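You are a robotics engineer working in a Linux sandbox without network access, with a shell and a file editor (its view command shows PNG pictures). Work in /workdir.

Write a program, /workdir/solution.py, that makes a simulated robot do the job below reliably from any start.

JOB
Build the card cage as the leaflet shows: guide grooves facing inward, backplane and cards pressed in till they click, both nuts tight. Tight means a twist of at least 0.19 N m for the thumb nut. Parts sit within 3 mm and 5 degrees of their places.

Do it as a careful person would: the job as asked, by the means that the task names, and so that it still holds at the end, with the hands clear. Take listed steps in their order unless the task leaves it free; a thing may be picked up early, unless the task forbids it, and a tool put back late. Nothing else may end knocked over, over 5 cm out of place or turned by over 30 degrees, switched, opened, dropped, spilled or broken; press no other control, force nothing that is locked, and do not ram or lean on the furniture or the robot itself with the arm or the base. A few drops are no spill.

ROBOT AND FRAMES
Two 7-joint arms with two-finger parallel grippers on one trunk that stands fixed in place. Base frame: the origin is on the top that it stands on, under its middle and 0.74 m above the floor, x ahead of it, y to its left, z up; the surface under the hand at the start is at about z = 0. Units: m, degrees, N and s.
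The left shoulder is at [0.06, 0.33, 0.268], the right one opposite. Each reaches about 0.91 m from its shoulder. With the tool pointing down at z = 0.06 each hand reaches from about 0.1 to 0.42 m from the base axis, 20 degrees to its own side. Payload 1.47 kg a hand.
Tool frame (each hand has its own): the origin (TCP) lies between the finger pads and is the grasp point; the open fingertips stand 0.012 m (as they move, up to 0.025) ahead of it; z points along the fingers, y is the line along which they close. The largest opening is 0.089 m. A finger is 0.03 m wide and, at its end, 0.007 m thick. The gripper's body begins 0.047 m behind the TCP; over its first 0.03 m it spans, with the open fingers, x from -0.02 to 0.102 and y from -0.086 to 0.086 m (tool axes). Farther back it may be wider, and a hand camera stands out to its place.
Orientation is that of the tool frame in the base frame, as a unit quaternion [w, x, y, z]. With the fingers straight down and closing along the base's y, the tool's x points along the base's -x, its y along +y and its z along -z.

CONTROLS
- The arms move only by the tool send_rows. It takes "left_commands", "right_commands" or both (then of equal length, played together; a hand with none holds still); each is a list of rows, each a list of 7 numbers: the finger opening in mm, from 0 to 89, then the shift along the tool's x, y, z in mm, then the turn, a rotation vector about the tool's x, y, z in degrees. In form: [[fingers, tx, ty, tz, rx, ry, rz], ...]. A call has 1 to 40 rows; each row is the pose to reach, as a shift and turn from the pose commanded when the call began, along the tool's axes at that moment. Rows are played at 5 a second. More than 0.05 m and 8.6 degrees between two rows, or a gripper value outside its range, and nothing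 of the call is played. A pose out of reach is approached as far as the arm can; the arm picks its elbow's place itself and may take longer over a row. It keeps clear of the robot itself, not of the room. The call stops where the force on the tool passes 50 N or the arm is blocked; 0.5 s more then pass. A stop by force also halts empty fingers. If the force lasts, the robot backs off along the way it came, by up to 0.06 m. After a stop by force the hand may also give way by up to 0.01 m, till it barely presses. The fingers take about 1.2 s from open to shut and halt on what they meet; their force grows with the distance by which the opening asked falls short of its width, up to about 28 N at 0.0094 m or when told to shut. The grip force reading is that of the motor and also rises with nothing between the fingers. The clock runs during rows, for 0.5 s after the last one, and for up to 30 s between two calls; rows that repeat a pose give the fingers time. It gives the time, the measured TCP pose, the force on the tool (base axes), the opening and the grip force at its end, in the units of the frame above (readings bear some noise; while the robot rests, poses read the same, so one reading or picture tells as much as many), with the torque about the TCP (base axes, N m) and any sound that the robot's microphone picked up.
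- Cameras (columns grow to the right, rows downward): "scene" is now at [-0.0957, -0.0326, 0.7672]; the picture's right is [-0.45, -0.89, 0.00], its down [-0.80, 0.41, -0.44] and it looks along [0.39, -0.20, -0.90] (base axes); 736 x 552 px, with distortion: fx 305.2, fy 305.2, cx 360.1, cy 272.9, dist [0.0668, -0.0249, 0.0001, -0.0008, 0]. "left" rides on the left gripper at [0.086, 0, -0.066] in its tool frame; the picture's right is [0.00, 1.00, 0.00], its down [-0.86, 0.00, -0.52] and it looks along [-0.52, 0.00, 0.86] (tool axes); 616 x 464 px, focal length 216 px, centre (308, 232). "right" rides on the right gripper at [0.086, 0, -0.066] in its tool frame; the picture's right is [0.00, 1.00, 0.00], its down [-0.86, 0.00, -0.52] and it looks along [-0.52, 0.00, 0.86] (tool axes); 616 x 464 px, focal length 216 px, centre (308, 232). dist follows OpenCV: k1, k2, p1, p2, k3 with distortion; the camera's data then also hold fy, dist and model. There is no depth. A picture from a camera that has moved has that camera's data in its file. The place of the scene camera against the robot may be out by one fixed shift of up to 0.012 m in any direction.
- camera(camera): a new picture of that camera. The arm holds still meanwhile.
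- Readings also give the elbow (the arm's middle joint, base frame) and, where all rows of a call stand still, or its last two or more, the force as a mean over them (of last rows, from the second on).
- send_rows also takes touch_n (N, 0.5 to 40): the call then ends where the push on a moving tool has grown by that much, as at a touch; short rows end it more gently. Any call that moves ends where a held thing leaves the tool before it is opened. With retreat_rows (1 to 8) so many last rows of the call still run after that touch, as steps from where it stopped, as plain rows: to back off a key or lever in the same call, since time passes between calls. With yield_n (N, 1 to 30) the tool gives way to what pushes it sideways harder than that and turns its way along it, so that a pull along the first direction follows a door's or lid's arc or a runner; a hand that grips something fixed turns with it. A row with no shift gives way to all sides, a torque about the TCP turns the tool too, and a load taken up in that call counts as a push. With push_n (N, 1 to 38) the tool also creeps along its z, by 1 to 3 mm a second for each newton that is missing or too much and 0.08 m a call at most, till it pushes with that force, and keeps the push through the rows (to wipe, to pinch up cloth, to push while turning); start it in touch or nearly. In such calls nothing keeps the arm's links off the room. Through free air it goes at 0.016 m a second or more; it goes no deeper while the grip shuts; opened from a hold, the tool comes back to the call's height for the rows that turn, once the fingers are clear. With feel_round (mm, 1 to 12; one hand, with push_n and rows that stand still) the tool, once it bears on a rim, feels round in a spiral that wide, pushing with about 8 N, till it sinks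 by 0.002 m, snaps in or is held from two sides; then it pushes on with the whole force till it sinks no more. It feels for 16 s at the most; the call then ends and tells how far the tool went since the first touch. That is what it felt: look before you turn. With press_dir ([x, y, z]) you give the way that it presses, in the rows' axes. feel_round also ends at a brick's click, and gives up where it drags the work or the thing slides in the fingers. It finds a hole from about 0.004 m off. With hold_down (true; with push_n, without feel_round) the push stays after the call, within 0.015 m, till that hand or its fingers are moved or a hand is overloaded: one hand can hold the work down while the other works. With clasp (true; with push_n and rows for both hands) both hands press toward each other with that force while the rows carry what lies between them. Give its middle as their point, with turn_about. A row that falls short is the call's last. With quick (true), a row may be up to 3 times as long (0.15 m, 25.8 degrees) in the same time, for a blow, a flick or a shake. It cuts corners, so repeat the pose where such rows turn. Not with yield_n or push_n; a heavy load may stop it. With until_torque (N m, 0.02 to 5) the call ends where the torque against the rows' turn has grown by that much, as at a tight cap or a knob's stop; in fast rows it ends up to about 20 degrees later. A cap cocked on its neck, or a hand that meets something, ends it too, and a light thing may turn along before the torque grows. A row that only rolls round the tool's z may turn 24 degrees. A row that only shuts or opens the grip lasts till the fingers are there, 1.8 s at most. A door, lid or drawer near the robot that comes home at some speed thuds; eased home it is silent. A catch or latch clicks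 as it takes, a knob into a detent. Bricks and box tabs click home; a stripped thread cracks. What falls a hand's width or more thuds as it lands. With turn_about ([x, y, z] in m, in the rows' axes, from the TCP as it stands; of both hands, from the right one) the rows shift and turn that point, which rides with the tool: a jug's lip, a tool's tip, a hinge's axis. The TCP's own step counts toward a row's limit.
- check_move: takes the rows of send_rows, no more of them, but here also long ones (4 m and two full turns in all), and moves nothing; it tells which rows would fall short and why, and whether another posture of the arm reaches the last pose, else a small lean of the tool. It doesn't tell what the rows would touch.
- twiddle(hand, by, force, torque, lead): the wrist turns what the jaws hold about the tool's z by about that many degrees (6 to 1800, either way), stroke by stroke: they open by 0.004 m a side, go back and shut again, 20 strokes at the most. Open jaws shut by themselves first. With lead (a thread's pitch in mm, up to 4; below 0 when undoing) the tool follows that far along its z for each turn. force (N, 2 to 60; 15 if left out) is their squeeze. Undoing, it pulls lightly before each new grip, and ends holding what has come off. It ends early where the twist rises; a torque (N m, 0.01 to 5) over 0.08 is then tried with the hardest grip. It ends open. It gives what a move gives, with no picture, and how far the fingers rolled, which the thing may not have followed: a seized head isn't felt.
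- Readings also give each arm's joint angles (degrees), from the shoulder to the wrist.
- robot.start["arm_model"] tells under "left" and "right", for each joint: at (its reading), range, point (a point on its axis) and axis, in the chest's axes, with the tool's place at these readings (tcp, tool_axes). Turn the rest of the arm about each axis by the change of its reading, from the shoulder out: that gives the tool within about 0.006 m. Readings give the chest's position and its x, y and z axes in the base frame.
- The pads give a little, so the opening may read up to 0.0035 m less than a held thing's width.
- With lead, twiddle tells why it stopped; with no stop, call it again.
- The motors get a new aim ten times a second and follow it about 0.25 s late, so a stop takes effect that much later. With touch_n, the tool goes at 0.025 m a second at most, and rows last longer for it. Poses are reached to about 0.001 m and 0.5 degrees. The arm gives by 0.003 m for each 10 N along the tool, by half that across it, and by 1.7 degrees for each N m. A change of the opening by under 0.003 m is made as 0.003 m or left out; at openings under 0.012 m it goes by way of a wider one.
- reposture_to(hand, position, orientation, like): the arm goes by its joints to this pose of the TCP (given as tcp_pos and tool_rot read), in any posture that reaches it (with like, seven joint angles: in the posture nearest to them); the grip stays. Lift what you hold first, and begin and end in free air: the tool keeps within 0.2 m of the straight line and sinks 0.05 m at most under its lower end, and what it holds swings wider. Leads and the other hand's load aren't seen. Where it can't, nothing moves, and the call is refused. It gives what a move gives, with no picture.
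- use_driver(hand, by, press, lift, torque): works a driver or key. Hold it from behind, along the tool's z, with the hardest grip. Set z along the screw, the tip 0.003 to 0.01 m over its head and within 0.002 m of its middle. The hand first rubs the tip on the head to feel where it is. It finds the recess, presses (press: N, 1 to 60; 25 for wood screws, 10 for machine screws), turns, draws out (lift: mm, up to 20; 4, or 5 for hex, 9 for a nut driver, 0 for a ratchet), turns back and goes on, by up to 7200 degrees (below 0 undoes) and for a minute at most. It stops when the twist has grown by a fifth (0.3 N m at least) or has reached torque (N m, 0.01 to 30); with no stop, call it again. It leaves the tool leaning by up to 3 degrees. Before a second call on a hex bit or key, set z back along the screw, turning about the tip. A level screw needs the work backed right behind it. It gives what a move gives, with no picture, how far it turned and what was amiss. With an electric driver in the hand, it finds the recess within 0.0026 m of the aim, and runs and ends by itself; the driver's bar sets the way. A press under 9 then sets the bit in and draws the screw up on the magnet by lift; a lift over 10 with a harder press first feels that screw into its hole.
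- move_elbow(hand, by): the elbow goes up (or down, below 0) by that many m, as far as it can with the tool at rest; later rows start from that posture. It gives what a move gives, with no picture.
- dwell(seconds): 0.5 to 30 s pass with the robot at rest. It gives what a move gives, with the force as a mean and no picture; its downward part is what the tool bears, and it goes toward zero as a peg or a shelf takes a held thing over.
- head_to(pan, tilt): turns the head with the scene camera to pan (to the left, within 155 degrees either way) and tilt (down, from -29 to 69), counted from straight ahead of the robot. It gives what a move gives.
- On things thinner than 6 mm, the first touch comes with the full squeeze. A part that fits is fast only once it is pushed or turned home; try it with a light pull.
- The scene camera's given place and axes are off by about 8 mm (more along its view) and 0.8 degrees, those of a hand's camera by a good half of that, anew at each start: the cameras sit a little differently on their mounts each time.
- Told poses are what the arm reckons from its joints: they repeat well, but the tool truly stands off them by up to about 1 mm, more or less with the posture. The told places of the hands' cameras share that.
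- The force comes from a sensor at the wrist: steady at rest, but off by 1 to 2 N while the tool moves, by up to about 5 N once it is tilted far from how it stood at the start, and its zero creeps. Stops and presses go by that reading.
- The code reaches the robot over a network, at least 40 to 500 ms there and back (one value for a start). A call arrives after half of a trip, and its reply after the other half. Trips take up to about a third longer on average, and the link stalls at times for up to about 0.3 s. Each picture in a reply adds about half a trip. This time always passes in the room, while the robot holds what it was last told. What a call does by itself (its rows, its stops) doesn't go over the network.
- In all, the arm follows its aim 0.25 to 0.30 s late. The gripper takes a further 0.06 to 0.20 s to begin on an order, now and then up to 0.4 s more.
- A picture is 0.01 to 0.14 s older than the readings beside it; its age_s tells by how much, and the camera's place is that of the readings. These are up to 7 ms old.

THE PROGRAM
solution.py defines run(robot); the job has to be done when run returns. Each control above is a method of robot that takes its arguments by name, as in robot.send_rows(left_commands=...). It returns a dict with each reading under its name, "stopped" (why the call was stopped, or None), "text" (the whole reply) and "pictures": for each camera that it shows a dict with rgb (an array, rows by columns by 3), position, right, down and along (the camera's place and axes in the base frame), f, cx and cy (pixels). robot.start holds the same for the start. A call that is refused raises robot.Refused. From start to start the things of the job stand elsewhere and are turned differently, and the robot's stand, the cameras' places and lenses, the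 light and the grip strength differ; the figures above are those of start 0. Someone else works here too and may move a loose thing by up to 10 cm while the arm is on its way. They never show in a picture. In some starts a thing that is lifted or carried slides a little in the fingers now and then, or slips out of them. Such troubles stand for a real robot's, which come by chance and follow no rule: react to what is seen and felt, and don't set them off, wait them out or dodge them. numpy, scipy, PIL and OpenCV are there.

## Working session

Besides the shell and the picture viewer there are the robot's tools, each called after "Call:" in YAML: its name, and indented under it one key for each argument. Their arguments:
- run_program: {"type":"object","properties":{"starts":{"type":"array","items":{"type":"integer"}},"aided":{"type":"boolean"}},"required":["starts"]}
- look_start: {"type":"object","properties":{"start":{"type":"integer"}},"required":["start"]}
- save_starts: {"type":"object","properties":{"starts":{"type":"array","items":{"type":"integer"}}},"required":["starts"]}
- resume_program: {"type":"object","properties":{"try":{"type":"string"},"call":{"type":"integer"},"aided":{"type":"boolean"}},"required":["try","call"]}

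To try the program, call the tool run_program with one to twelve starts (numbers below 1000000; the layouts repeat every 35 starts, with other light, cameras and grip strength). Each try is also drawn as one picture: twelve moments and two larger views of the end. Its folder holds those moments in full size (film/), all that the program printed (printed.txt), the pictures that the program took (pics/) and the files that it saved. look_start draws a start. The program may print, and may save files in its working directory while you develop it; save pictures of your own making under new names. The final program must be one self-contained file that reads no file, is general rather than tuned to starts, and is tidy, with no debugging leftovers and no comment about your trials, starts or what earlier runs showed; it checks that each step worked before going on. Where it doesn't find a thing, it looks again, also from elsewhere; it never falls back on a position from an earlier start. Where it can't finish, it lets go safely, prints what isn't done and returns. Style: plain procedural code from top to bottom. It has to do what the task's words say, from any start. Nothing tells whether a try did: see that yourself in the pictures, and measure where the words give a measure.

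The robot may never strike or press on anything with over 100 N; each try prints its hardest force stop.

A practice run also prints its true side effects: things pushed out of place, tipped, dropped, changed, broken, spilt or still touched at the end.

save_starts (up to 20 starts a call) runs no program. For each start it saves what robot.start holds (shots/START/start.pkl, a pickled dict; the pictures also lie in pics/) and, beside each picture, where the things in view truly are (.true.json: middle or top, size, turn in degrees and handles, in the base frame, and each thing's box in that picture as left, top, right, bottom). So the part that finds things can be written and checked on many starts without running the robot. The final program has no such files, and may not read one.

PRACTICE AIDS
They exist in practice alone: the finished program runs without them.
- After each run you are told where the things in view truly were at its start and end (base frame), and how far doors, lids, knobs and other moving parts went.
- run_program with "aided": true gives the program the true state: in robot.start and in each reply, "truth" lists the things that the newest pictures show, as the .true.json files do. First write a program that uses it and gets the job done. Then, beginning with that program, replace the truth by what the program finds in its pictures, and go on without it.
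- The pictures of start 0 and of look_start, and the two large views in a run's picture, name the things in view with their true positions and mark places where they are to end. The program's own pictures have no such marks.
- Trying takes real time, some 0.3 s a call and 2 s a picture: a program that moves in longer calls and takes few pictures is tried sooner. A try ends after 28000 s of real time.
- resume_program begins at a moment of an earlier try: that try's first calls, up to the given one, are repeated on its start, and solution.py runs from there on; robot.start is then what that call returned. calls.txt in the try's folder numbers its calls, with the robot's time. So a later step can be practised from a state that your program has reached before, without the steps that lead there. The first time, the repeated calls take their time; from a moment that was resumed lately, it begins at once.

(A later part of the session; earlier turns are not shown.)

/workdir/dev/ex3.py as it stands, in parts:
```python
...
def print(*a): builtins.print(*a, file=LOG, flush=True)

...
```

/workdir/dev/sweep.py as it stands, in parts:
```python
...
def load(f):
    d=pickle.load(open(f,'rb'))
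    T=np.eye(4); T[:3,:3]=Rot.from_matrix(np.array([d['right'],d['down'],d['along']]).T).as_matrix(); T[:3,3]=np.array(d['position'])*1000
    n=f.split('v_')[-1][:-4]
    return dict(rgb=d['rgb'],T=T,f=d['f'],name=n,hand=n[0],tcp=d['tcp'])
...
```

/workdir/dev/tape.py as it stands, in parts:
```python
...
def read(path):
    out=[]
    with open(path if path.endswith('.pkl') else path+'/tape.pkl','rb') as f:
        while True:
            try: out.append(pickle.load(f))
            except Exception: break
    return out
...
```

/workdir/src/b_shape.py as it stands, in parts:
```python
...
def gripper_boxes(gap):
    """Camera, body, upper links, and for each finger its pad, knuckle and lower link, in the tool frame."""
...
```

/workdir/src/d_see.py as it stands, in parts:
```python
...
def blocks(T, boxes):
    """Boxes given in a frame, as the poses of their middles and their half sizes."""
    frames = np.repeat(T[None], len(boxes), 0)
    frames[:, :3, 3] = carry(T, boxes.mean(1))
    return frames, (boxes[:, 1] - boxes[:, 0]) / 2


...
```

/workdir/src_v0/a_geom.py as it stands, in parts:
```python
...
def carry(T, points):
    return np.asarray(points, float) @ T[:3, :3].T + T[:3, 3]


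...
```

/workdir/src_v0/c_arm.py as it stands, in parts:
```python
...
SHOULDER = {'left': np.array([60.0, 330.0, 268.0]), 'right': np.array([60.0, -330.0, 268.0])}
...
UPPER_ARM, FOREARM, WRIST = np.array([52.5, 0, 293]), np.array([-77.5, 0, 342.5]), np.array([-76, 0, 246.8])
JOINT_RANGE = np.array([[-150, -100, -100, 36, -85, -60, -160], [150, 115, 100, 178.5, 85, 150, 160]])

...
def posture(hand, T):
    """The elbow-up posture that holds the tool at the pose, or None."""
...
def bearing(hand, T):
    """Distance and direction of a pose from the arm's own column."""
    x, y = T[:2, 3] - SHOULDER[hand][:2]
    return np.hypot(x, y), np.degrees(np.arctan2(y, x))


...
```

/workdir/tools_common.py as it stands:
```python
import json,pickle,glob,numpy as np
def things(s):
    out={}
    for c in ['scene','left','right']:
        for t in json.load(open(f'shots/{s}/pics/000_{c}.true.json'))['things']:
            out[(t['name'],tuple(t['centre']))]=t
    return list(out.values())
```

```bash
cd /workdir && cat dev/probe.py && cat mk.sh && cat dev/tap.py && cat dev/lib1.py && cat dev/survey0.py
```

```text
MOUNT = pose(86.45, 0, -66.1, ry=-31.147) @ pose(rz=90)
state = {}
def call(name, **a):
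    r = getattr(state['robot'], name)(**a)
    if name not in ('camera','check_move'): state['reply'] = r
    return r
def tool(hand):
    r = state['reply']; T = np.eye(4)
    T[:3, :3] = Rotation.from_quat(np.roll(r[hand + '_tool_rot'], -1)).as_matrix(); T[:3, 3] = np.array(r[hand + '_tcp_pos']) * 1000
    return T
def fly(hand, T):
    q = posture(hand, T)
    if q is None: return False
    try:
        call('reposture_to', hand=hand, position=(T[:3, 3] / 1000).tolist(), orientation=np.roll(Rotation.from_matrix(T[:3, :3]).as_quat(), 1).tolist(), like=q.tolist())
    except state['robot'].Refused as e:
        return False
    return True
def run(robot):
    import pickle
    state.update(robot=robot, reply=robot.start); out=[]
    side = {'left': 1, 'right': -1}
    for hand in HANDS:
        T = tool(hand)
        if T[2, 3] < 320:
            n = int(np.ceil((330 - T[2, 3]) / 45))
            call('send_rows', **{hand + '_commands': [[28, 0, 0, (T[2, 3] - 330) * (k + 1) / n, 0, 0, 0] for k in range(n)]})
    hand='left'
    fly(hand, upright(hand, 210, bearing(hand, tool(hand))[1], 330)); fly(hand, upright(hand, 210, 105 * side[hand], 330)); fly(hand, upright(hand, 380, 105 * side[hand], 300))
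    h='right'
    def chk(tag, P):
        A = tool(h)
        try: r = call('check_move', right_commands=[[28.0, *map(float, twist(inv(A) @ T))] for T in P])['text']
        except state['robot'].Refused as e: r = str(e)
        out.append((tag, P, r)); pickle.dump(out, open('probe.pkl', 'wb'))
    for roll in (0, 45, 90, 135, 158):
        for lean in (0, -20, 20, -40):
            U = lambda r, z, d=10: upright(h, r, d, z, roll) @ pose(ry=-lean)
            if not fly(h, U(300, 330)): out.append((('nofly', roll, lean), None, '')); continue
            for z in (28, 102, 230): chk(('own', roll, lean, z), [U(330 - 6.5 * k, z) for k in range(39)])
            chk(('far', roll, lean, 28), [U(500, 200)] + [U(640 + 6 * k, 28) for k in range(38)])
            chk(('far', roll, lean, 230), [U(500, 230)] + [U(640 + 6 * k, 230) for k in range(38)])
    for roll in (0, 45, 90, 135):
        fly(h, upright(h, 330, 50, 330, roll)); R = upright(h, 0, 75, 0, roll)
        for z in (28, 102, 230):
            chk(('other', roll, 0, z), [moved(R, (np.array([60 + (280 - 5.5 * k) * .7, 330 - (280 - 5.5 * k) * .714, z]) - R[:3, 3])) for k in range(39)])
            chk(('trunk', roll, 0, z), [moved(R, (np.array([250 - 6.5 * k, -20, z]) - R[:3, 3])) for k in range(39)])
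#!/bin/bash
# mk.sh exN : experiment program
cat src/a_geom.py > solution.py; echo "from scipy.spatial.transform import Rotation as Rot" >> solution.py; sed -n '1,/^def repost/p' dev/kin1.py | head -n -1 >> solution.py; cat dev/lib1.py dev/$1.py >> solution.py; python3 -m py_compile solution.py


# ================================================================ development tap (not part of the final program)
import pickle as _pickle, re as _re, traceback as _tb, time as _time
np.set_printoptions(precision=2, suppress=True, linewidth=200)
_LOG = open('log.txt', 'w')
def _log(*a):
    _LOG.write(' '.join(str(x) for x in a) + '\n'); _LOG.flush()
def _strip(r):
    d = {k: v for k, v in r.items() if k != 'pictures'}
    d['pictures'] = {c: {**{k: v for k, v in p.items() if k != 'rgb'}, 'png': cv2.imencode('.png', p['rgb'])[1]} for c, p in (r.get('pictures') or {}).items() if c != 'scene'}
    return d
class _Tap:
    def __init__(self, robot):
        self._r = robot; self.start = robot.start; self.Refused = robot.Refused; self.n = 0
        self.f = open('tape.pkl', 'wb'); _pickle.dump(('start', {}, _strip(robot.start)), self.f)
    def __getattr__(self, name):
        def f(**a):
            try:
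                r = getattr(self._r, name)(**a)
            except self.Refused as e:
                _pickle.dump((name, a, str(e)), self.f); self.f.flush(); _log(f'  [{self.n}] {name} REFUSED', e); raise
            self.n += 1
            _pickle.dump((name, a, _strip(r)), self.f); self.f.flush()
            h = a.get('hand') or a.get('camera') or ('left' if 'left_commands' in a else 'right')
            if h + '_tcp_pos' in r and name != 'check_move':
                x = ' | '.join(l for l in r['text'].split('\n') if not _re.match(r'(time_s|left_|right_|chest|head pan|left joints|right joints|stops so)', l))
                o = {k: v for k, v in a.items() if k in ('touch_n', 'by', 'torque', 'until_torque', 'push_n')}
                _log(f"  [{self.n}] {r['time_s']:.0f}s {name[:4]} {h[0]} {o or ''} p={np.array(r[h + '_tcp_pos']) * 1000} F={r[h + '_wrist_force']} M={r[h + '_moment']} g={r[h + '_finger_gap'] * 1000:.1f} {('STOP ' + r['stopped'][:90]) if r['stopped'] else ''} {x[:170]}")
            else:
                _log(f'  [{self.n}] {name} {h}', r['text'][:200] if name == 'check_move' else '')
            return r
        return f
_run = run
def run(robot):
    t = _time.process_time()
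    try:
        _run(_Tap(robot))
    except Exception:
        _log(_tb.format_exc()); print(_tb.format_exc()[-600:])
    _log('cpu', _time.process_time() - t)
import builtins, pickle, re
LOG = open('log.txt', 'w')
def log(*a): builtins.print(*a, file=LOG, flush=True)
np.set_printoptions(precision=2, suppress=True, linewidth=170)
MOUNT = np.array([[0, -0.85585, -0.51723, 86.45], [1, 0, 0, 0], [0, -0.51723, 0.85585, -66.1], [0, 0, 0, 1]])
MOUNT[:3, :3] = Rotation.from_matrix(MOUNT[:3, :3]).as_matrix()
W = {}
def told(h):
    r = W['last']; q = r[h + '_tool_rot']; T = np.eye(4)
    T[:3, :3] = Rotation.from_quat(np.roll(q, -1)).as_matrix(); T[:3, 3] = np.array(r[h + '_tcp_pos']) * 1000 + W['off'][h]
    return T
def begin(robot):
    W.update(robot=robot, last=robot.start, off={h: np.zeros(3) for h in HANDS}, gap={h: min(89, robot.start[h + '_finger_gap'] * 1000) for h in HANDS}, n=0)
    W['aim'] = {h: told(h) for h in HANDS}
def extra(r):
    return ' | '.join(l for l in r['text'].split('\n') if not re.match(r'(time_s|left_|right_|chest|head pan|left joints|right joints)', l))
def report(h, name):
    r = W['last']; T = told(h)
    log(f"{name}: t={r['time_s']} p={T[:3,3]} d={twist(inv(W['aim'][h]) @ T)} F={r[h+'_wrist_force']} M={r[h+'_moment']} gap={r[h+'_finger_gap']*1000:.1f} gf={r[h+'_grip_force']} stop={r['stopped']} :: {extra(r)}")
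def move(h, *targets, gap=None, step=40.0, turn=8.0, name='move', **kw):
    gap = W['gap'][h] if gap is None else gap
    W['gap'][h] = gap
    path = [W['aim'][h]]
    for T in targets or [W['aim'][h]]:
        A = path[-1]; d = twist(inv(A) @ T)
        n = int(max(1, np.ceil(np.linalg.norm(d[:3]) / step), np.ceil(np.linalg.norm(d[3:]) / turn)))
        path += [A @ pose(*d * k / n) for k in range(1, n + 1)]
    for k in range(1, len(path), 40):
        part = path[k:k + 40]
        r = W['last'] = W['robot'].send_rows(**{h + '_commands': [[float(gap), *map(float, twist(inv(W['aim'][h]) @ T))] for T in part]}, **kw)
        W['aim'][h] = part[-1]
        if name: report(h, name)
        if r['stopped'] or 'push_n' in kw:
            W['aim'][h] = told(h)
            break
    return r
def fly(h, T):
    q = planar(h, T[:3, 3] / 1000, T[:3, :3])
    W['last'] = W['robot'].reposture_to(hand=h, position=list((T[:3, 3] - W['off'][h]) / 1000), orientation=R_quat(T[:3, :3]), like=[float(x) for x in q])
    W['aim'][h] = T; report(h, f'fly q7={q[6]:.0f}')
def look(h, name, sync=True):
    pic = W['robot'].camera(camera=h)['pictures'][h]
    d = dict(pic); d['tcp'] = None
    if h != 'scene':
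        T = np.eye(4); T[:3, :3] = Rotation.from_matrix(np.array([pic['right'], pic['down'], pic['along']]).T).as_matrix(); T[:3, 3] = np.array(pic['position']) * 1000
        if sync:
            W['off'][h] = W['off'][h] + (T @ inv(MOUNT))[:3, 3] - told(h)[:3, 3]
            log('  sync', name, twist(inv(W['aim'][h]) @ T @ inv(MOUNT)), 'off', W['off'][h])
            W['aim'][h] = T @ inv(MOUNT)
    pickle.dump(d, open(f'v_{h[0]}_{name}.pkl', 'wb')); cv2.imwrite(f'v_{h[0]}_{name}.png', pic['rgb'][:, :, ::-1])
def up(T, z):
    U = T.copy(); U[2, 3] = z; return U
def q7(h, T):
    q = planar(h, T[:3, 3] / 1000, T[:3, :3]); return 999 if q is None else abs(q[6])
def best(h, A, B, grips):
    return min(grips, key=lambda G: max(q7(h, A @ G), q7(h, B @ G)))
def carry_to(h, T, top):
    move(h, up(W['aim'][h], top), name='lift'); fly(h, up(T, top))
def feel(h, T, z0, z1, step, limit, name):
    for z in np.arange(z0, z1 - 1e-6, -step):
        r = move(h, up(T, z), up(T, z), name=f'{name} z={z:.1f}')
        if r[h + '_wrist_force'][2] > limit or r['stopped']: break
MOUNT = pose(86.45, 0, -66.1, ry=-31.147) @ pose(rz=90)
state = {}
def call(name, **a):
    r = getattr(state['robot'], name)(**a)
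    if name != 'camera': state['reply'] = r
    return r
def tool(hand):
    r = state['reply']; T = np.eye(4)
    T[:3, :3] = Rotation.from_quat(np.roll(r[hand + '_tool_rot'], -1)).as_matrix(); T[:3, 3] = np.array(r[hand + '_tcp_pos']) * 1000
    return T
def fly(hand, T):
    try:
        call('reposture_to', hand=hand, position=(T[:3, 3] / 1000).tolist(), orientation=np.roll(Rotation.from_matrix(T[:3, :3]).as_quat(), 1).tolist(), like=posture(hand, T).tolist())
    except state['robot'].Refused as e:
        print('refused', hand, twist(T).round(), e)
    if state['reply']['stopped']: print(state['reply']['stopped'])
def run(robot):
    state.update(robot=robot, reply=robot.start)
    side = {'left': 1, 'right': -1}
    for hand in HANDS:
        T = tool(hand)
        if T[2, 3] < 320:
            n = int(np.ceil((330 - T[2, 3]) / 45))
            call('send_rows', **{hand + '_commands': [[89, 0, 0, (T[2, 3] - 330) * (k + 1) / n, 0, 0, 0] for k in range(n)]})
    def park(hand):
        fly(hand, upright(hand, 210, bearing(hand, tool(hand))[1], 330)); fly(hand, upright(hand, 210, 105 * side[hand], 330)); fly(hand, upright(hand, 380, 105 * side[hand], 300))
    park('right')
    for hand in HANDS:
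        if hand == 'right': fly(hand, upright(hand, 210, 105 * side[hand], 330))
        fly(hand, upright(hand, 210, bearing(hand, tool(hand))[1] if hand == 'left' else -37 * side[hand], 330))
        for roll in range(-150, 151, 60):
            fly(hand, upright(hand, 300, -37 * side[hand], 330, roll)); call('camera', camera=hand)
        if hand == 'left': park(hand)
```

```bash
cd /workdir && cat dev/t_plan.py && cat dev/vt.py && cat dev/tape.py && python3 -c "
import pickle
P=pickle.load(open('runs/011_start9/probe.pkl','rb'))
print(len(P))
for tag,poses,text in P[:6]:
    print(tag,len(poses),text[:400]); print()
"
```

```text
import sys; sys.path.insert(0,'/workdir/dev')
from vt import *
W=pickle.load(open('dev/W010.pkl','rb'))
def setup(s):
    reset(); list_things(); tr=truth(s); state['working']='left'
    for n in ('cage','holder','rack','bar'): put(n,tr[n])
    put('backplane',tr['board'])
    for n,x in zip(('green','yellow','red','blue'),RACK_SLOTS): things[n+' card']['pose']=pose(x,0,4)
    if s in W: put('leaflet',W[s]['leaflet'])
    N=tr['nuts']+[W[s][n] for n in NUTS if s in W and W[s][n][2,3]>-100 and all(np.linalg.norm(W[s][n][:2,3]-T[:2,3])>20 for T in tr['nuts'])]
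    for n,T in zip(NUTS,N): put(n,pose(*T[:2,3]))
    return len(N)
def lean_of(G): return int(round(np.degrees(np.arcsin(-G[2,0]))))
if __name__=='__main__':
  for s in [int(a) for a in sys.argv[1:]] or range(35):
    nn=setup(s); out=[]; t0=time.time()
    for n in ['backplane']+GUIDES+CARDS+['bar']+NUTS[:nn]:
        lift={'bar':12,'nut':6}.get(kind(n),0); goals=[where('cage')@T for T in seats(n)]; p=plan(n,goals,lift); tag=''
        if (p is None or p[0]>60) and kind(n) in('backplane','bar','nut'):
            r=plan_relay(n,goals,lift,lambda T:True)
            if r and (p is None or r[0]<p[0]):
                tag=f'R({r[1][0]}{lean_of(r[3])},{r[3][0,3]:.0f},{r[3][1,3]:.0f}>{r[4][0,3]:.0f},{r[4][1,3]:.0f})'; put(n,r[4]); state['working']=r[1]; p=plan(n,goals,lift)
        if p is None: out.append(f'{kind(n)[:2]}:FAIL'); put(n,goals[0],'cage'); continue
        state['working']=p[1]; put(n,p[4],'cage'); l=lean_of(p[3])
        out.append((kind(n)[:2]+':' if n in('backplane','guide 1','red card','bar','first nut') else '')+tag+p[1][0]+(f'{l:+d}' if l else '')+(f'[{p[0]:.0f}]' if p[0]>25 else ''))
    print(s,' '.join(out),f'{time.time()-t0:.0f}s',flush=True)
# offline vision test helpers
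from tape import *
import time
src('a','b','c','d','e','f','g',g=globals())
LOG=[]
def _log(*a): LOG.append(' '.join(map(str,a)))
from tools_common import things as truth_of
def views_of(d):
    V=[];gap={'left':89,'right':89}
    for n,a,r in read(d):
        if isinstance(r,str): continue
        if n=='camera': V.append(make_view(a['camera'],pic_of(r,a['camera']),gap[a['camera']]))
        elif 'left_finger_gap' in r: gap={h:r[h+'_finger_gap']*1000 for h in HANDS}
    return V
def reset():
    things.clear(); state.update(mount={h:np.eye(4) for h in HANDS},tool={h:np.eye(4) for h in HANDS})
def add(name,sh,T,base=None): things[name]={'shape':sh,'pose':T,'base':base}
def truth(s):
    tt=truth_of(s); out={}
    P=lambda t:pose(t['centre'][0]*1000,t['centre'][1]*1000,0,rz=t['yaw'])
    g=[t for t in tt if t['name']=='card guide']; out['nuts']=[P(t) for t in tt if t['name']=='thumb nut']
    for t in tt:
        k={'cage chassis':'cage','backplane':'board','hold-down bar':'bar'}.get(t['name'])
        if k: out[k]=P(t)@pose(rz=90*(k=='bar'))
        if t['name']=='blue card': out['rack']=P(t)@pose(-66)
    yaw=g[0]['yaw']; L=np.array([inv(pose(rz=yaw))@P(t) for t in g])[:,:2,3]; out['holder']=pose(rz=yaw)@pose(*(L.max(0)+L.min(0))/2)
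    return out
def draw(view,names,s=1,im=None):
    im=cv2.resize(view['rgb'][:,:,::-1],None,fx=s,fy=s,interpolation=cv2.INTER_CUBIC) if im is None else im; allp=[]
    for n in names:
        sm=visible_edges(n,view)
        if not len(sm[0]): continue
        w,o,_,_=trace(view,where(n),sm,2); ok=((w>0)&(abs(o)<0.9)).any(1); px=project(view,carry(inv(eye(view))@where(n),sm[0])); allp.append(px)
        for u,k in zip(px,ok): cv2.circle(im,tuple(((u+0.5)*s*16-8).astype(int)),10,(0,255,0) if k else (0,0,255),-1,cv2.LINE_AA,4)
    view['px']=np.concatenate(allp) if allp else np.zeros((1,2))
    return im
def crop(view,im,s,m=10):
    lo=np.maximum(view['px'].min(0)-m,0)*s; hi=(view['px'].max(0)+m)*s
    return im[int(lo[1]):int(hi[1]),int(lo[0]):int(hi[0])][::-1,::-1].copy()
def stack(rows):
    rs=[]
    for r in rows:
        H=max(i.shape[0] for i in r); rs.append(np.hstack([cv2.copyMakeBorder(i,0,H-i.shape[0]+3,0,3,0) for i in r]))
    W=max(i.shape[1] for i in rs); return np.vstack([cv2.copyMakeBorder(i,0,0,0,W-i.shape[1],0) for i in rs])
def old_view(f,gap=89):
    d=pickle.load(open(f,'rb')); h={'l':'left','r':'right'}[f.split('v_')[-1][0]]
    d.setdefault('cx',308); d.setdefault('cy',232); return make_view(h,d,gap)
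def mount9():
    D=pickle.load(open('/workdir/dev/D9.pkl','rb')); state['mount'].update(left=D['l'].copy(),right=D['r'].copy())
import pickle,cv2,numpy as np,glob,sys
sys.path.insert(0,'/workdir')
np.set_printoptions(precision=2,suppress=True,linewidth=200)
def read(path):
    out=[]
    with open(path if path.endswith('.pkl') else path+'/tape.pkl','rb') as f:
        while True:
            try: out.append(pickle.load(f))
            except Exception: break
    return out
def pic_of(r,h):
    p=dict(r['pictures'][h]); p['rgb']=cv2.imdecode(p['png'],1); return p
def src(*names,g=None):
    for n in names: exec(compile(open(glob.glob(f'/workdir/src/{n}_*.py')[0]).read(),n,'exec'),g)
124
('own', 0, 0, 28) 39 right hand would fall short: row 26, 27, 28, 29, 30, 31, 32, 33, 34, 35, 36, 37, 38, 39 (row 26: joint 4 at its end (1 is at the shoulder); short by 0.008 m and 0.0 degrees; no clear posture reaches the last pose from here)

('own', 0, 0, 102) 39 right hand would fall short: row 32, 33, 34, 35, 36, 37, 38, 39 (row 32: joint 2, 4 at its end (1 is at the shoulder); short by 0.008 m and 0.0 degrees; no clear posture reaches the last pose from here)

('own', 0, 0, 230) 39 right hand would fall short: row 37, 38, 39 (row 37: the arm would meet the robot's body; short by 0.008 m and 0.0 degrees; no clear posture reaches the last pose from here)

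('far', 0, 0, 28) 39 right hand would fall short: row 17, 18, 19, 20, 21, 22, 23, 24, 25, 26, 27, 28, 29, 30, 31, 32, 33, 34, 35, 36, 37, 38, 39 (row 17: the arm is stretched; short by 0.005 m and 0.0 degrees; no clear posture reaches the last pose from here)

('far', 0, 0, 230) 39 right hand would fall short: row 11, 12, 13, 14, 15, 16, 17, 18, 19, 20, 21, 22, 23, 24, 25, 26, 27, 28, 29, 30, 31, 32, 33, 34, 35, 36, 37, 38, 39 (row 11: the arm is stretched; short by 0.004 m and 0.0 degrees; no clear posture reaches the last pose from here)

('own', 0, -20, 28) 39 right hand would fall short: row 18, 23, 24, 25, 26, 27, 28, 29, 30, 31, 32, 33, 34, 35, 36, 37, 38, 39 (row 18: the arm would meet the robot's body; short by 0.003 m and 0.0 degrees; no clear posture reaches the last pose from here)
```

```bash
cd /workdir && cat > dev/t_probe.py <<'EOF'
import sys; sys.path.insert(0,'/workdir/dev')
from vt import *
import re
P=pickle.load(open('runs/011_start9/probe.pkl','rb'))
for tag,poses,text in P:
    if poses is None: print(tag); continue
    m=re.search(r'short: row ([\d, ]+)\(row (\d+): ([^;]*);',text)
    bad=[int(x) for x in m.group(1).replace(',',' ').split()] if m else []
    mine=[k+1 for k,T in enumerate(poses) if posture('right',T) is None]
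    k=bad[0] if bad else None
    col='left' if tag[0]=='other' else 'right'
    f=lambda k:(f'{bearing(col,poses[k-1])[0]:.0f}' if tag[0]!='trunk' else f'x{poses[k-1][0,3]:.0f}') if k else '-'
    # clearance of gripper boxes to the column axis at the last good row
    def clear(T):
        fr,hv=blocks(T,gripper_boxes(28)); out=[]
        g=np.array([(x,y,z) for x in np.linspace(-1,1,9) for y in np.linspace(-1,1,9) for z in np.linspace(-1,1,5)])
        for F,h in zip(fr,hv):
            X=carry(F,g*h); out.append(np.hypot(*(X[:,:2]-SHOULDER[col][:2]).T).min())
        return np.array(out[:3]).round()
    print(tag,'first bad',f(k),f'({len(bad)})',m.group(3)[:28] if m else '','| mine',f(mine[0] if mine else None),'|',clear(poses[k-2]) if k and k>1 and tag[0] in('own','other') else '')
EOF
python3 dev/t_probe.py
```

```text
('own', 0, 0, 28) first bad 168 (14) joint 4 at its end (1 is at  | mine 206 | [212. 136. 156.]
('own', 0, 0, 102) first bad 128 (8) joint 2, 4 at its end (1 is  | mine 174 | [173.  97. 117.]
('own', 0, 0, 230) first bad 96 (3) the arm would meet the robot | mine - | [140.  64.  84.]
('far', 0, 0, 28) first bad 730 (23) the arm is stretched | mine 724 | 
('far', 0, 0, 230) first bad 694 (29) the arm is stretched | mine 688 | 
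('own', 0, -20, 28) first bad 220 (18) the arm would meet the robot | mine 278 | [228. 139. 183.]
('own', 0, -20, 102) first bad 239 (25) joint 4 at its end (1 is at  | mine 272 | [247. 158. 202.]
('own', 0, -20, 230) first bad 142 (10) the arm would meet the robot | mine 161 | [150.  61. 105.]
('far', 0, -20, 28) first bad 808 (10) the arm is stretched | mine 802 | 
('far', 0, -20, 230) first bad 790 (13) the arm is stretched | mine 784 | 
('own', 0, 20, 28) first bad 90 (2) the arm would meet the robot | mine 122 | [148.  76.  93.]
('own', 0, 20, 102) first bad 102 (4) the arm would meet the robot | mine - | [161.  89. 106.]
('own', 0, 20, 230) first bad 83 (1) the arm would meet the robot | mine - | [141.  70.  86.]
('far', 0, 20, 28) first bad 640 (38) the arm is stretched | mine 640 | 
('far', 0, 20, 230) first bad 640 (38) the arm is stretched | mine 640 | 
('own', 0, -40, 28) first bad 258 (28) the arm would meet the robot | mine 330 | [230. 139. 202.]
('own', 0, -40, 102) first bad 265 (29) the arm would meet the robot | mine 330 | [236. 146. 208.]
('own', 0, -40, 230) first bad 239 (25) joint 2, 4 at its end (1 is  | mine 278 | [210. 120. 182.]
('far', 0, -40, 28) first bad 862 (1) the arm is stretched | mine 856 | 
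('far', 0, -40, 230) first bad 862 (1) the arm is stretched | mine 856 | 
('own', 45, 0, 28) first bad 168 (14) joint 4 at its end (1 is at  | mine 206 | [190. 111. 121.]
('own', 45, 0, 102) first bad 128 (8) joint 2, 4 at its end (1 is  | mine 174 | [152.  72.  84.]
('own', 45, 0, 230) first bad 109 (5) the arm would meet the robot | mine - | [134.  53.  66.]
('far', 45, 0, 28) first bad 730 (23) the arm is stretched | mine 724 | 
('far', 45, 0, 230) first bad 694 (29) the arm is stretched | mine 688 | 
('own', 45, -20, 28) first bad 213 (21) joint 4 at its end (1 is at  | mine 233 | [206. 124. 145.]
('own', 45, -20, 102) first bad 200 (19) joint 2, 4 at its end (1 is  | mine 233 | [193. 111. 132.]
('own', 45, -20, 230) first bad 122 (7) the arm would meet the robot | mine - | [115.  39.  55.]
('far', 45, -20, 28) first bad 784 (14) the arm is stretched | mine 778 | 
('far', 45, -20, 230) first bad 760 (18) the arm is stretched | mine 754 | 
('own', 45, 20, 28) first bad 102 (4) the arm would meet the robot | mine 135 | [140.  63.  75.]
('own', 45, 20, 102) first bad 109 (5) the arm would meet the robot | mine 83 | [146.  69.  81.]
('own', 45, 20, 230) first bad 90 (2) the arm would meet the robot | mine - | [128.  51.  65.]
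('far', 45, 20, 28) first bad 664 (34) the arm is stretched | mine 658 | 
('far', 45, 20, 230) first bad 640 (38) the arm is stretched | mine 640 | 
('own', 45, -40, 28) first bad 233 (24) the arm would meet the robot | mine 246 | [199. 125. 150.]
('own', 45, -40, 102) first bad 246 (26) the arm would meet the robot | mine 258 | [212. 137. 163.]
('own', 45, -40, 230) first bad 142 (10) the arm would meet the robot | mine - | [108.  53.  59.]
('far', 45, -40, 28) first bad 826 (7) the arm is stretched | mine 814 | 
('far', 45, -40, 230) first bad 814 (9) the arm is stretched | mine 808 | 
('own', 90, 0, 28) first bad 168 (14) joint 4 at its end (1 is at  | mine 206 | [157. 122. 111.]
('own', 90, 0, 102) first bad 135 (9) the arm would meet the robot | mine 174 | [125.  90.  79.]
('own', 90, 0, 230) first bad 128 (8) the arm would meet the robot | mine - | [119.  83.  72.]
('far', 90, 0, 28) first bad 730 (23) the arm is stretched | mine 724 | 
('far', 90, 0, 230) first bad 700 (28) the arm is stretched | mine 688 | 
('own', 90, -20, 28) first bad 148 (11) joint 4 at its end (1 is at  | mine 180 | [133. 103.  92.]
('own', 90, -20, 102) first bad 135 (9) the arm would meet the robot | mine 142 | [120.  90.  79.]
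('own', 90, -20, 230) first bad 122 (7) the arm would meet the robot | mine - | [107.  77.  66.]
('far', 90, -20, 28) first bad 724 (24) the arm is stretched | mine 718 | 
('far', 90, -20, 230) first bad 694 (29) the arm is stretched | mine 688 | 
('own', 90, 20, 28) first bad 142 (10) joint 4 at its end (1 is at  | mine 180 | [136.  96.  85.]
('own', 90, 20, 102) first bad 128 (8) the arm would meet the robot | mine 142 | [124.  83.  72.]
('own', 90, 20, 230) first bad 122 (7) the arm would meet the robot | mine - | [118.  77.  66.]
('far', 90, 20, 28) first bad 724 (24) the arm is stretched | mine 718 | 
('far', 90, 20, 230) first bad 694 (29) the arm is stretched | mine 688 | 
('own', 90, -40, 28) first bad 142 (10) the arm would meet the robot | mine 128 | [126.  96.  86.]
('own', 90, -40, 102) first bad 128 (8) the arm would meet the robot | mine 102 | [113.  83.  73.]
('own', 90, -40, 230) first bad 115 (6) the arm would meet the robot | mine - | [100.  70.  61.]
('far', 90, -40, 28) first bad 712 (26) the arm is stretched | mine 706 | 
('far', 90, -40, 230) first bad 694 (29) the arm is stretched | mine 688 | 
('own', 135, 0, 28) first bad 168 (14) joint 4 at its end (1 is at  | mine 206 | [103. 111. 121.]
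('own', 135, 0, 102) first bad 128 (8) joint 2, 4 at its end (1 is  | mine 174 | [73. 72. 84.]
('own', 135, 0, 230) first bad 115 (6) the arm would meet the robot | mine - | [64. 59. 72.]
('far', 135, 0, 28) first bad 730 (23) the arm is stretched | mine 724 | 
('far', 135, 0, 230) first bad 694 (29) the arm is stretched | mine 688 | 
('own', 135, -20, 28) first bad 109 (5) the arm would meet the robot | mine 142 | [60. 69. 81.]
('own', 135, -20, 102) first bad 109 (5) the arm would meet the robot | mine 102 | [60. 69. 81.]
('own', 135, -20, 230) first bad 96 (3) the arm would meet the robot | mine - | [50. 57. 70.]
('far', 135, -20, 28) first bad 664 (34) the arm is stretched | mine 658 | 
('far', 135, -20, 230) first bad 640 (38) the arm is stretched | mine 640 | 
('own', 135, 20, 28) first bad 220 (22) joint 4 at its end (1 is at  | mine 233 | [141. 130. 152.]
('own', 135, 20, 102) first bad 193 (18) joint 2, 4 at its end (1 is  | mine 233 | [120. 105. 126.]
('own', 135, 20, 230) first bad 135 (9) the arm would meet the robot | mine - | [78. 50. 68.]
('far', 135, 20, 28) first bad 784 (14) the arm is stretched | mine 778 | 
('far', 135, 20, 230) first bad 760 (18) the arm is stretched | mine 754 | 
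('own', 135, -40, 28) first bad 102 (4) the arm would meet the robot | mine 193 | [62. 82. 90.]
('own', 135, -40, 102) first bad 109 (5) the arm would meet the robot | mine 258 | [69. 88. 96.]
('own', 135, -40, 230) first bad 90 (2) the arm would meet the robot | mine - | [50. 71. 80.]
('far', 135, -40, 28) first bad 640 (38) the arm is stretched | mine 640 | 
('far', 135, -40, 230) first bad 640 (38) the arm is stretched | mine 640 | 
('own', 158, 0, 28) first bad 168 (14) joint 4 at its end (1 is at  | mine 206 | [ 73. 124. 143.]
('own', 158, 0, 102) first bad 161 (13) the arm would meet the robot | mine 174 | [ 67. 118. 137.]
('own', 158, 0, 230) first bad 142 (10) the arm would meet the robot | mine - | [ 49.  99. 119.]
('far', 158, 0, 28) first bad 730 (23) the arm is stretched | mine 724 | 
('far', 158, 0, 230) first bad 694 (29) the arm is stretched | mine 688 | 
('own', 158, -20, 28) first bad 135 (9) the arm would meet the robot | mine 278 | [ 60. 112. 128.]
('own', 158, -20, 102) first bad 128 (8) the arm would meet the robot | mine 330 | [ 54. 106. 122.]
('own', 158, -20, 230) first bad 90 (2) the arm would meet the robot | mine - | [17. 69. 86.]
('far', 158, -20, 28) first bad 646 (37) the arm is stretched | mine 640 | 
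('far', 158, -20, 230) first bad 640 (38) the arm is stretched | mine 640 | 
('own', 158, 20, 28) first bad 206 (20) the arm would meet the robot | mine 330 | [ 89. 114. 155.]
('own', 158, 20, 102) first bad 233 (24) joint 4 at its end (1 is at  | mine 258 | [114. 140. 180.]
('own', 158, 20, 230) first bad 174 (15) the arm would meet the robot | mine 148 | [ 59.  82. 124.]
('far', 158, 20, 28) first bad 802 (11) the arm is stretched | mine 796 | 
('far', 158, 20, 230) first bad 784 (14) the arm is stretched | mine 772 | 
('own', 158, -40, 28) first bad 102 (4) the arm would meet the robot | mine 187 | [ 56. 102. 113.]
('own', 158, -40, 102) first bad 109 (5) the arm would meet the robot | mine 258 | [ 63. 108. 119.]
('own', 158, -40, 230) first bad 83 (1) the arm would meet the robot | mine 317 | [37. 84. 95.]
('far', 158, -40, 28) first bad 640 (38) joint 1 at its end (1 is at  | mine 640 | 
('far', 158, -40, 230) first bad 640 (38) joint 1 at its end (1 is at  | mine 640 | 
('other', 0, 0, 28) first bad 126 (11) the arm would meet the robot | mine - | [91. 68. 70.]
('trunk', 0, 0, 28) first bad x88 (14) the arm would meet the robot | mine - | 
('other', 0, 0, 102) first bad 164 (18) the arm would meet the other | mine - | [124. 106. 108.]
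('trunk', 0, 0, 102) first bad x62 (10) the arm would meet the robot | mine - | 
('other', 0, 0, 230) first bad 170 (19) the arm would meet the other | mine - | [129. 112. 114.]
('trunk', 0, 0, 230) first bad x29 (5) the arm would meet the robot | mine - | 
('other', 45, 0, 28) first bad 170 (19) the arm would meet the robot | mine - | [ 71. 132. 152.]
('trunk', 45, 0, 28) first bad x74 (12) the arm would meet the robot | mine - | 
('other', 45, 0, 102) first bad 170 (19) the arm would meet the other | mine - | [ 71. 132. 152.]
('trunk', 45, 0, 102) first bad x48 (8) the arm would meet the robot | mine - | 
('other', 45, 0, 230) first bad 219 (28) the arm would meet the other | mine - | [121. 180. 200.]
('trunk', 45, 0, 230) first bad x10 (2) the arm would meet the robot | mine - | 
('other', 90, 0, 28) first bad 142 (14) the arm would meet the robot | mine - | [ 59.  92. 110.]
('trunk', 90, 0, 28) first bad x120 (19) the arm would meet the robot | mine - | 
('other', 90, 0, 102) first bad 164 (18) the arm would meet the other | mine - | [ 78. 114. 131.]
('trunk', 90, 0, 102) first bad x100 (16) the arm would meet the robot | mine - | 
('other', 90, 0, 230) first bad 175 (20) the arm would meet the other | mine - | [ 88. 124. 141.]
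('trunk', 90, 0, 230) first bad x68 (11) the arm would meet the robot | mine - | 
('other', 135, 0, 28) first bad 137 (13) the arm would meet the robot | mine - | [116.  86.  77.]
('trunk', 135, 0, 28) first bad x74 (12) the arm would meet the robot | mine - | 
('other', 135, 0, 102) first bad 164 (18) the arm would meet the other | mine - | [143. 113. 105.]
('trunk', 135, 0, 102) first bad x48 (8) the arm would meet the robot | mine - | 
('other', 135, 0, 230) first bad 175 (20) the arm would meet the other | mine - | [153. 123. 116.]
('trunk', 135, 0, 230) first bad x10 (2) the arm would meet the robot | mine - | 
```

```bash
cd /workdir && python3 -c "
import pickle
s=pickle.load(open('shots/0/start.pkl','rb'))
for j in s['arm_model']['right']['joints'] if isinstance(s['arm_model']['right'],dict) and 'joints' in s['arm_model']['right'] else [s['arm_model']['right']]: print(j)
"
```

```text
{'at': [-88.58, -14.51, -0.23, 125.98, -0.07, 68.51, 91.23], 'range': [[-175.0, 175.0], [-116.0, 118.0], [-175.0, 175.0], [-3.0, 181.0], [-175.0, 175.0], [-95.0, 178.0], [-175.0, 175.0]], 'point': [[0.06, -0.33, 0.0], [0.06, -0.33, 0.0], [0.0582, -0.2566, 0.2837], [0.0592, -0.3074, 0.2968], [0.0665, -0.6544, 0.2436], [0.0665, -0.6544, 0.2436], [0.0681, -0.7305, 0.1466]], 'axis': [[0.0, 0.0, 1.0], [0.9997, 0.0247, 0.0], [-0.0062, 0.2505, 0.9681], [0.9998, 0.0209, 0.001], [0.0198, -0.9304, -0.366], [0.9998, 0.0214, -0.0002], [-0.0002, -0.0003, -1.0]], 'slides': [False, False, False, False, False, False, False], 'tcp': [0.0681, -0.7305, -0.0032], 'tool_axes': [[-1.0, 0.0001, 0.0002], [0.0001, 1.0, -0.0003], [-0.0002, -0.0003, -1.0]]}
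```

```bash
cd /workdir && python3 - <<'EOF'
import re
s=open('src/c_arm.py').read()
s=s.replace("JOINT_RANGE = np.array([[-150, -100, -100, 36, -85, -60, -160], [150, 115, 100, 178.5, 85, 150, 160]])",
"JOINT_RANGE = np.array([[-150, -108, -100, 34, -85, -60, -166], [150, 115, 100, 179.8, 85, 150, 166]])")
open('src/c_arm.py','w').write(s)
EOF
python3 dev/t_probe.py | grep -v "far\|trunk\|other" | awk '{print}' | cut -c1-110 | head -32
```

```text
('own', 0, 0, 28) first bad 168 (14) joint 4 at its end (1 is at  | mine 200 | [212. 136. 156.]
('own', 0, 0, 102) first bad 128 (8) joint 2, 4 at its end (1 is  | mine 168 | [173.  97. 117.]
('own', 0, 0, 230) first bad 96 (3) the arm would meet the robot | mine - | [140.  64.  84.]
('own', 0, -20, 28) first bad 220 (18) the arm would meet the robot | mine 265 | [228. 139. 183.]
('own', 0, -20, 102) first bad 239 (25) joint 4 at its end (1 is at  | mine 265 | [247. 158. 202.]
('own', 0, -20, 230) first bad 142 (10) the arm would meet the robot | mine 142 | [150.  61. 105.]
('own', 0, 20, 28) first bad 90 (2) the arm would meet the robot | mine 115 | [148.  76.  93.]
('own', 0, 20, 102) first bad 102 (4) the arm would meet the robot | mine - | [161.  89. 106.]
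('own', 0, 20, 230) first bad 83 (1) the arm would meet the robot | mine - | [141.  70.  86.]
('own', 0, -40, 28) first bad 258 (28) the arm would meet the robot | mine 330 | [230. 139. 202.]
('own', 0, -40, 102) first bad 265 (29) the arm would meet the robot | mine 330 | [236. 146. 208.]
('own', 0, -40, 230) first bad 239 (25) joint 2, 4 at its end (1 is  | mine 265 | [210. 120. 182.]
('own', 45, 0, 28) first bad 168 (14) joint 4 at its end (1 is at  | mine 200 | [190. 111. 121.]
('own', 45, 0, 102) first bad 128 (8) joint 2, 4 at its end (1 is  | mine 168 | [152.  72.  84.]
('own', 45, 0, 230) first bad 109 (5) the arm would meet the robot | mine - | [134.  53.  66.]
('own', 45, -20, 28) first bad 213 (21) joint 4 at its end (1 is at  | mine 226 | [206. 124. 145.]
('own', 45, -20, 102) first bad 200 (19) joint 2, 4 at its end (1 is  | mine 226 | [193. 111. 132.]
('own', 45, -20, 230) first bad 122 (7) the arm would meet the robot | mine - | [115.  39.  55.]
('own', 45, 20, 28) first bad 102 (4) the arm would meet the robot | mine 122 | [140.  63.  75.]
('own', 45, 20, 102) first bad 109 (5) the arm would meet the robot | mine - | [146.  69.  81.]
('own', 45, 20, 230) first bad 90 (2) the arm would meet the robot | mine - | [128.  51.  65.]
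('own', 45, -40, 28) first bad 233 (24) the arm would meet the robot | mine 246 | [199. 125. 150.]
('own', 45, -40, 102) first bad 246 (26) the arm would meet the robot | mine 252 | [212. 137. 163.]
('own', 45, -40, 230) first bad 142 (10) the arm would meet the robot | mine - | [108.  53.  59.]
('own', 90, 0, 28) first bad 168 (14) joint 4 at its end (1 is at  | mine 200 | [157. 122. 111.]
('own', 90, 0, 102) first bad 135 (9) the arm would meet the robot | mine 168 | [125.  90.  79.]
('own', 90, 0, 230) first bad 128 (8) the arm would meet the robot | mine - | [119.  83.  72.]
('own', 90, -20, 28) first bad 148 (11) joint 4 at its end (1 is at  | mine 174 | [133. 103.  92.]
('own', 90, -20, 102) first bad 135 (9) the arm would meet the robot | mine 135 | [120.  90.  79.]
('own', 90, -20, 230) first bad 122 (7) the arm would meet the robot | mine - | [107.  77.  66.]
('own', 90, 20, 28) first bad 142 (10) joint 4 at its end (1 is at  | mine 174 | [136.  96.  85.]
('own', 90, 20, 102) first bad 128 (8) the arm would meet the robot | mine 135 | [124.  83.  72.]
```

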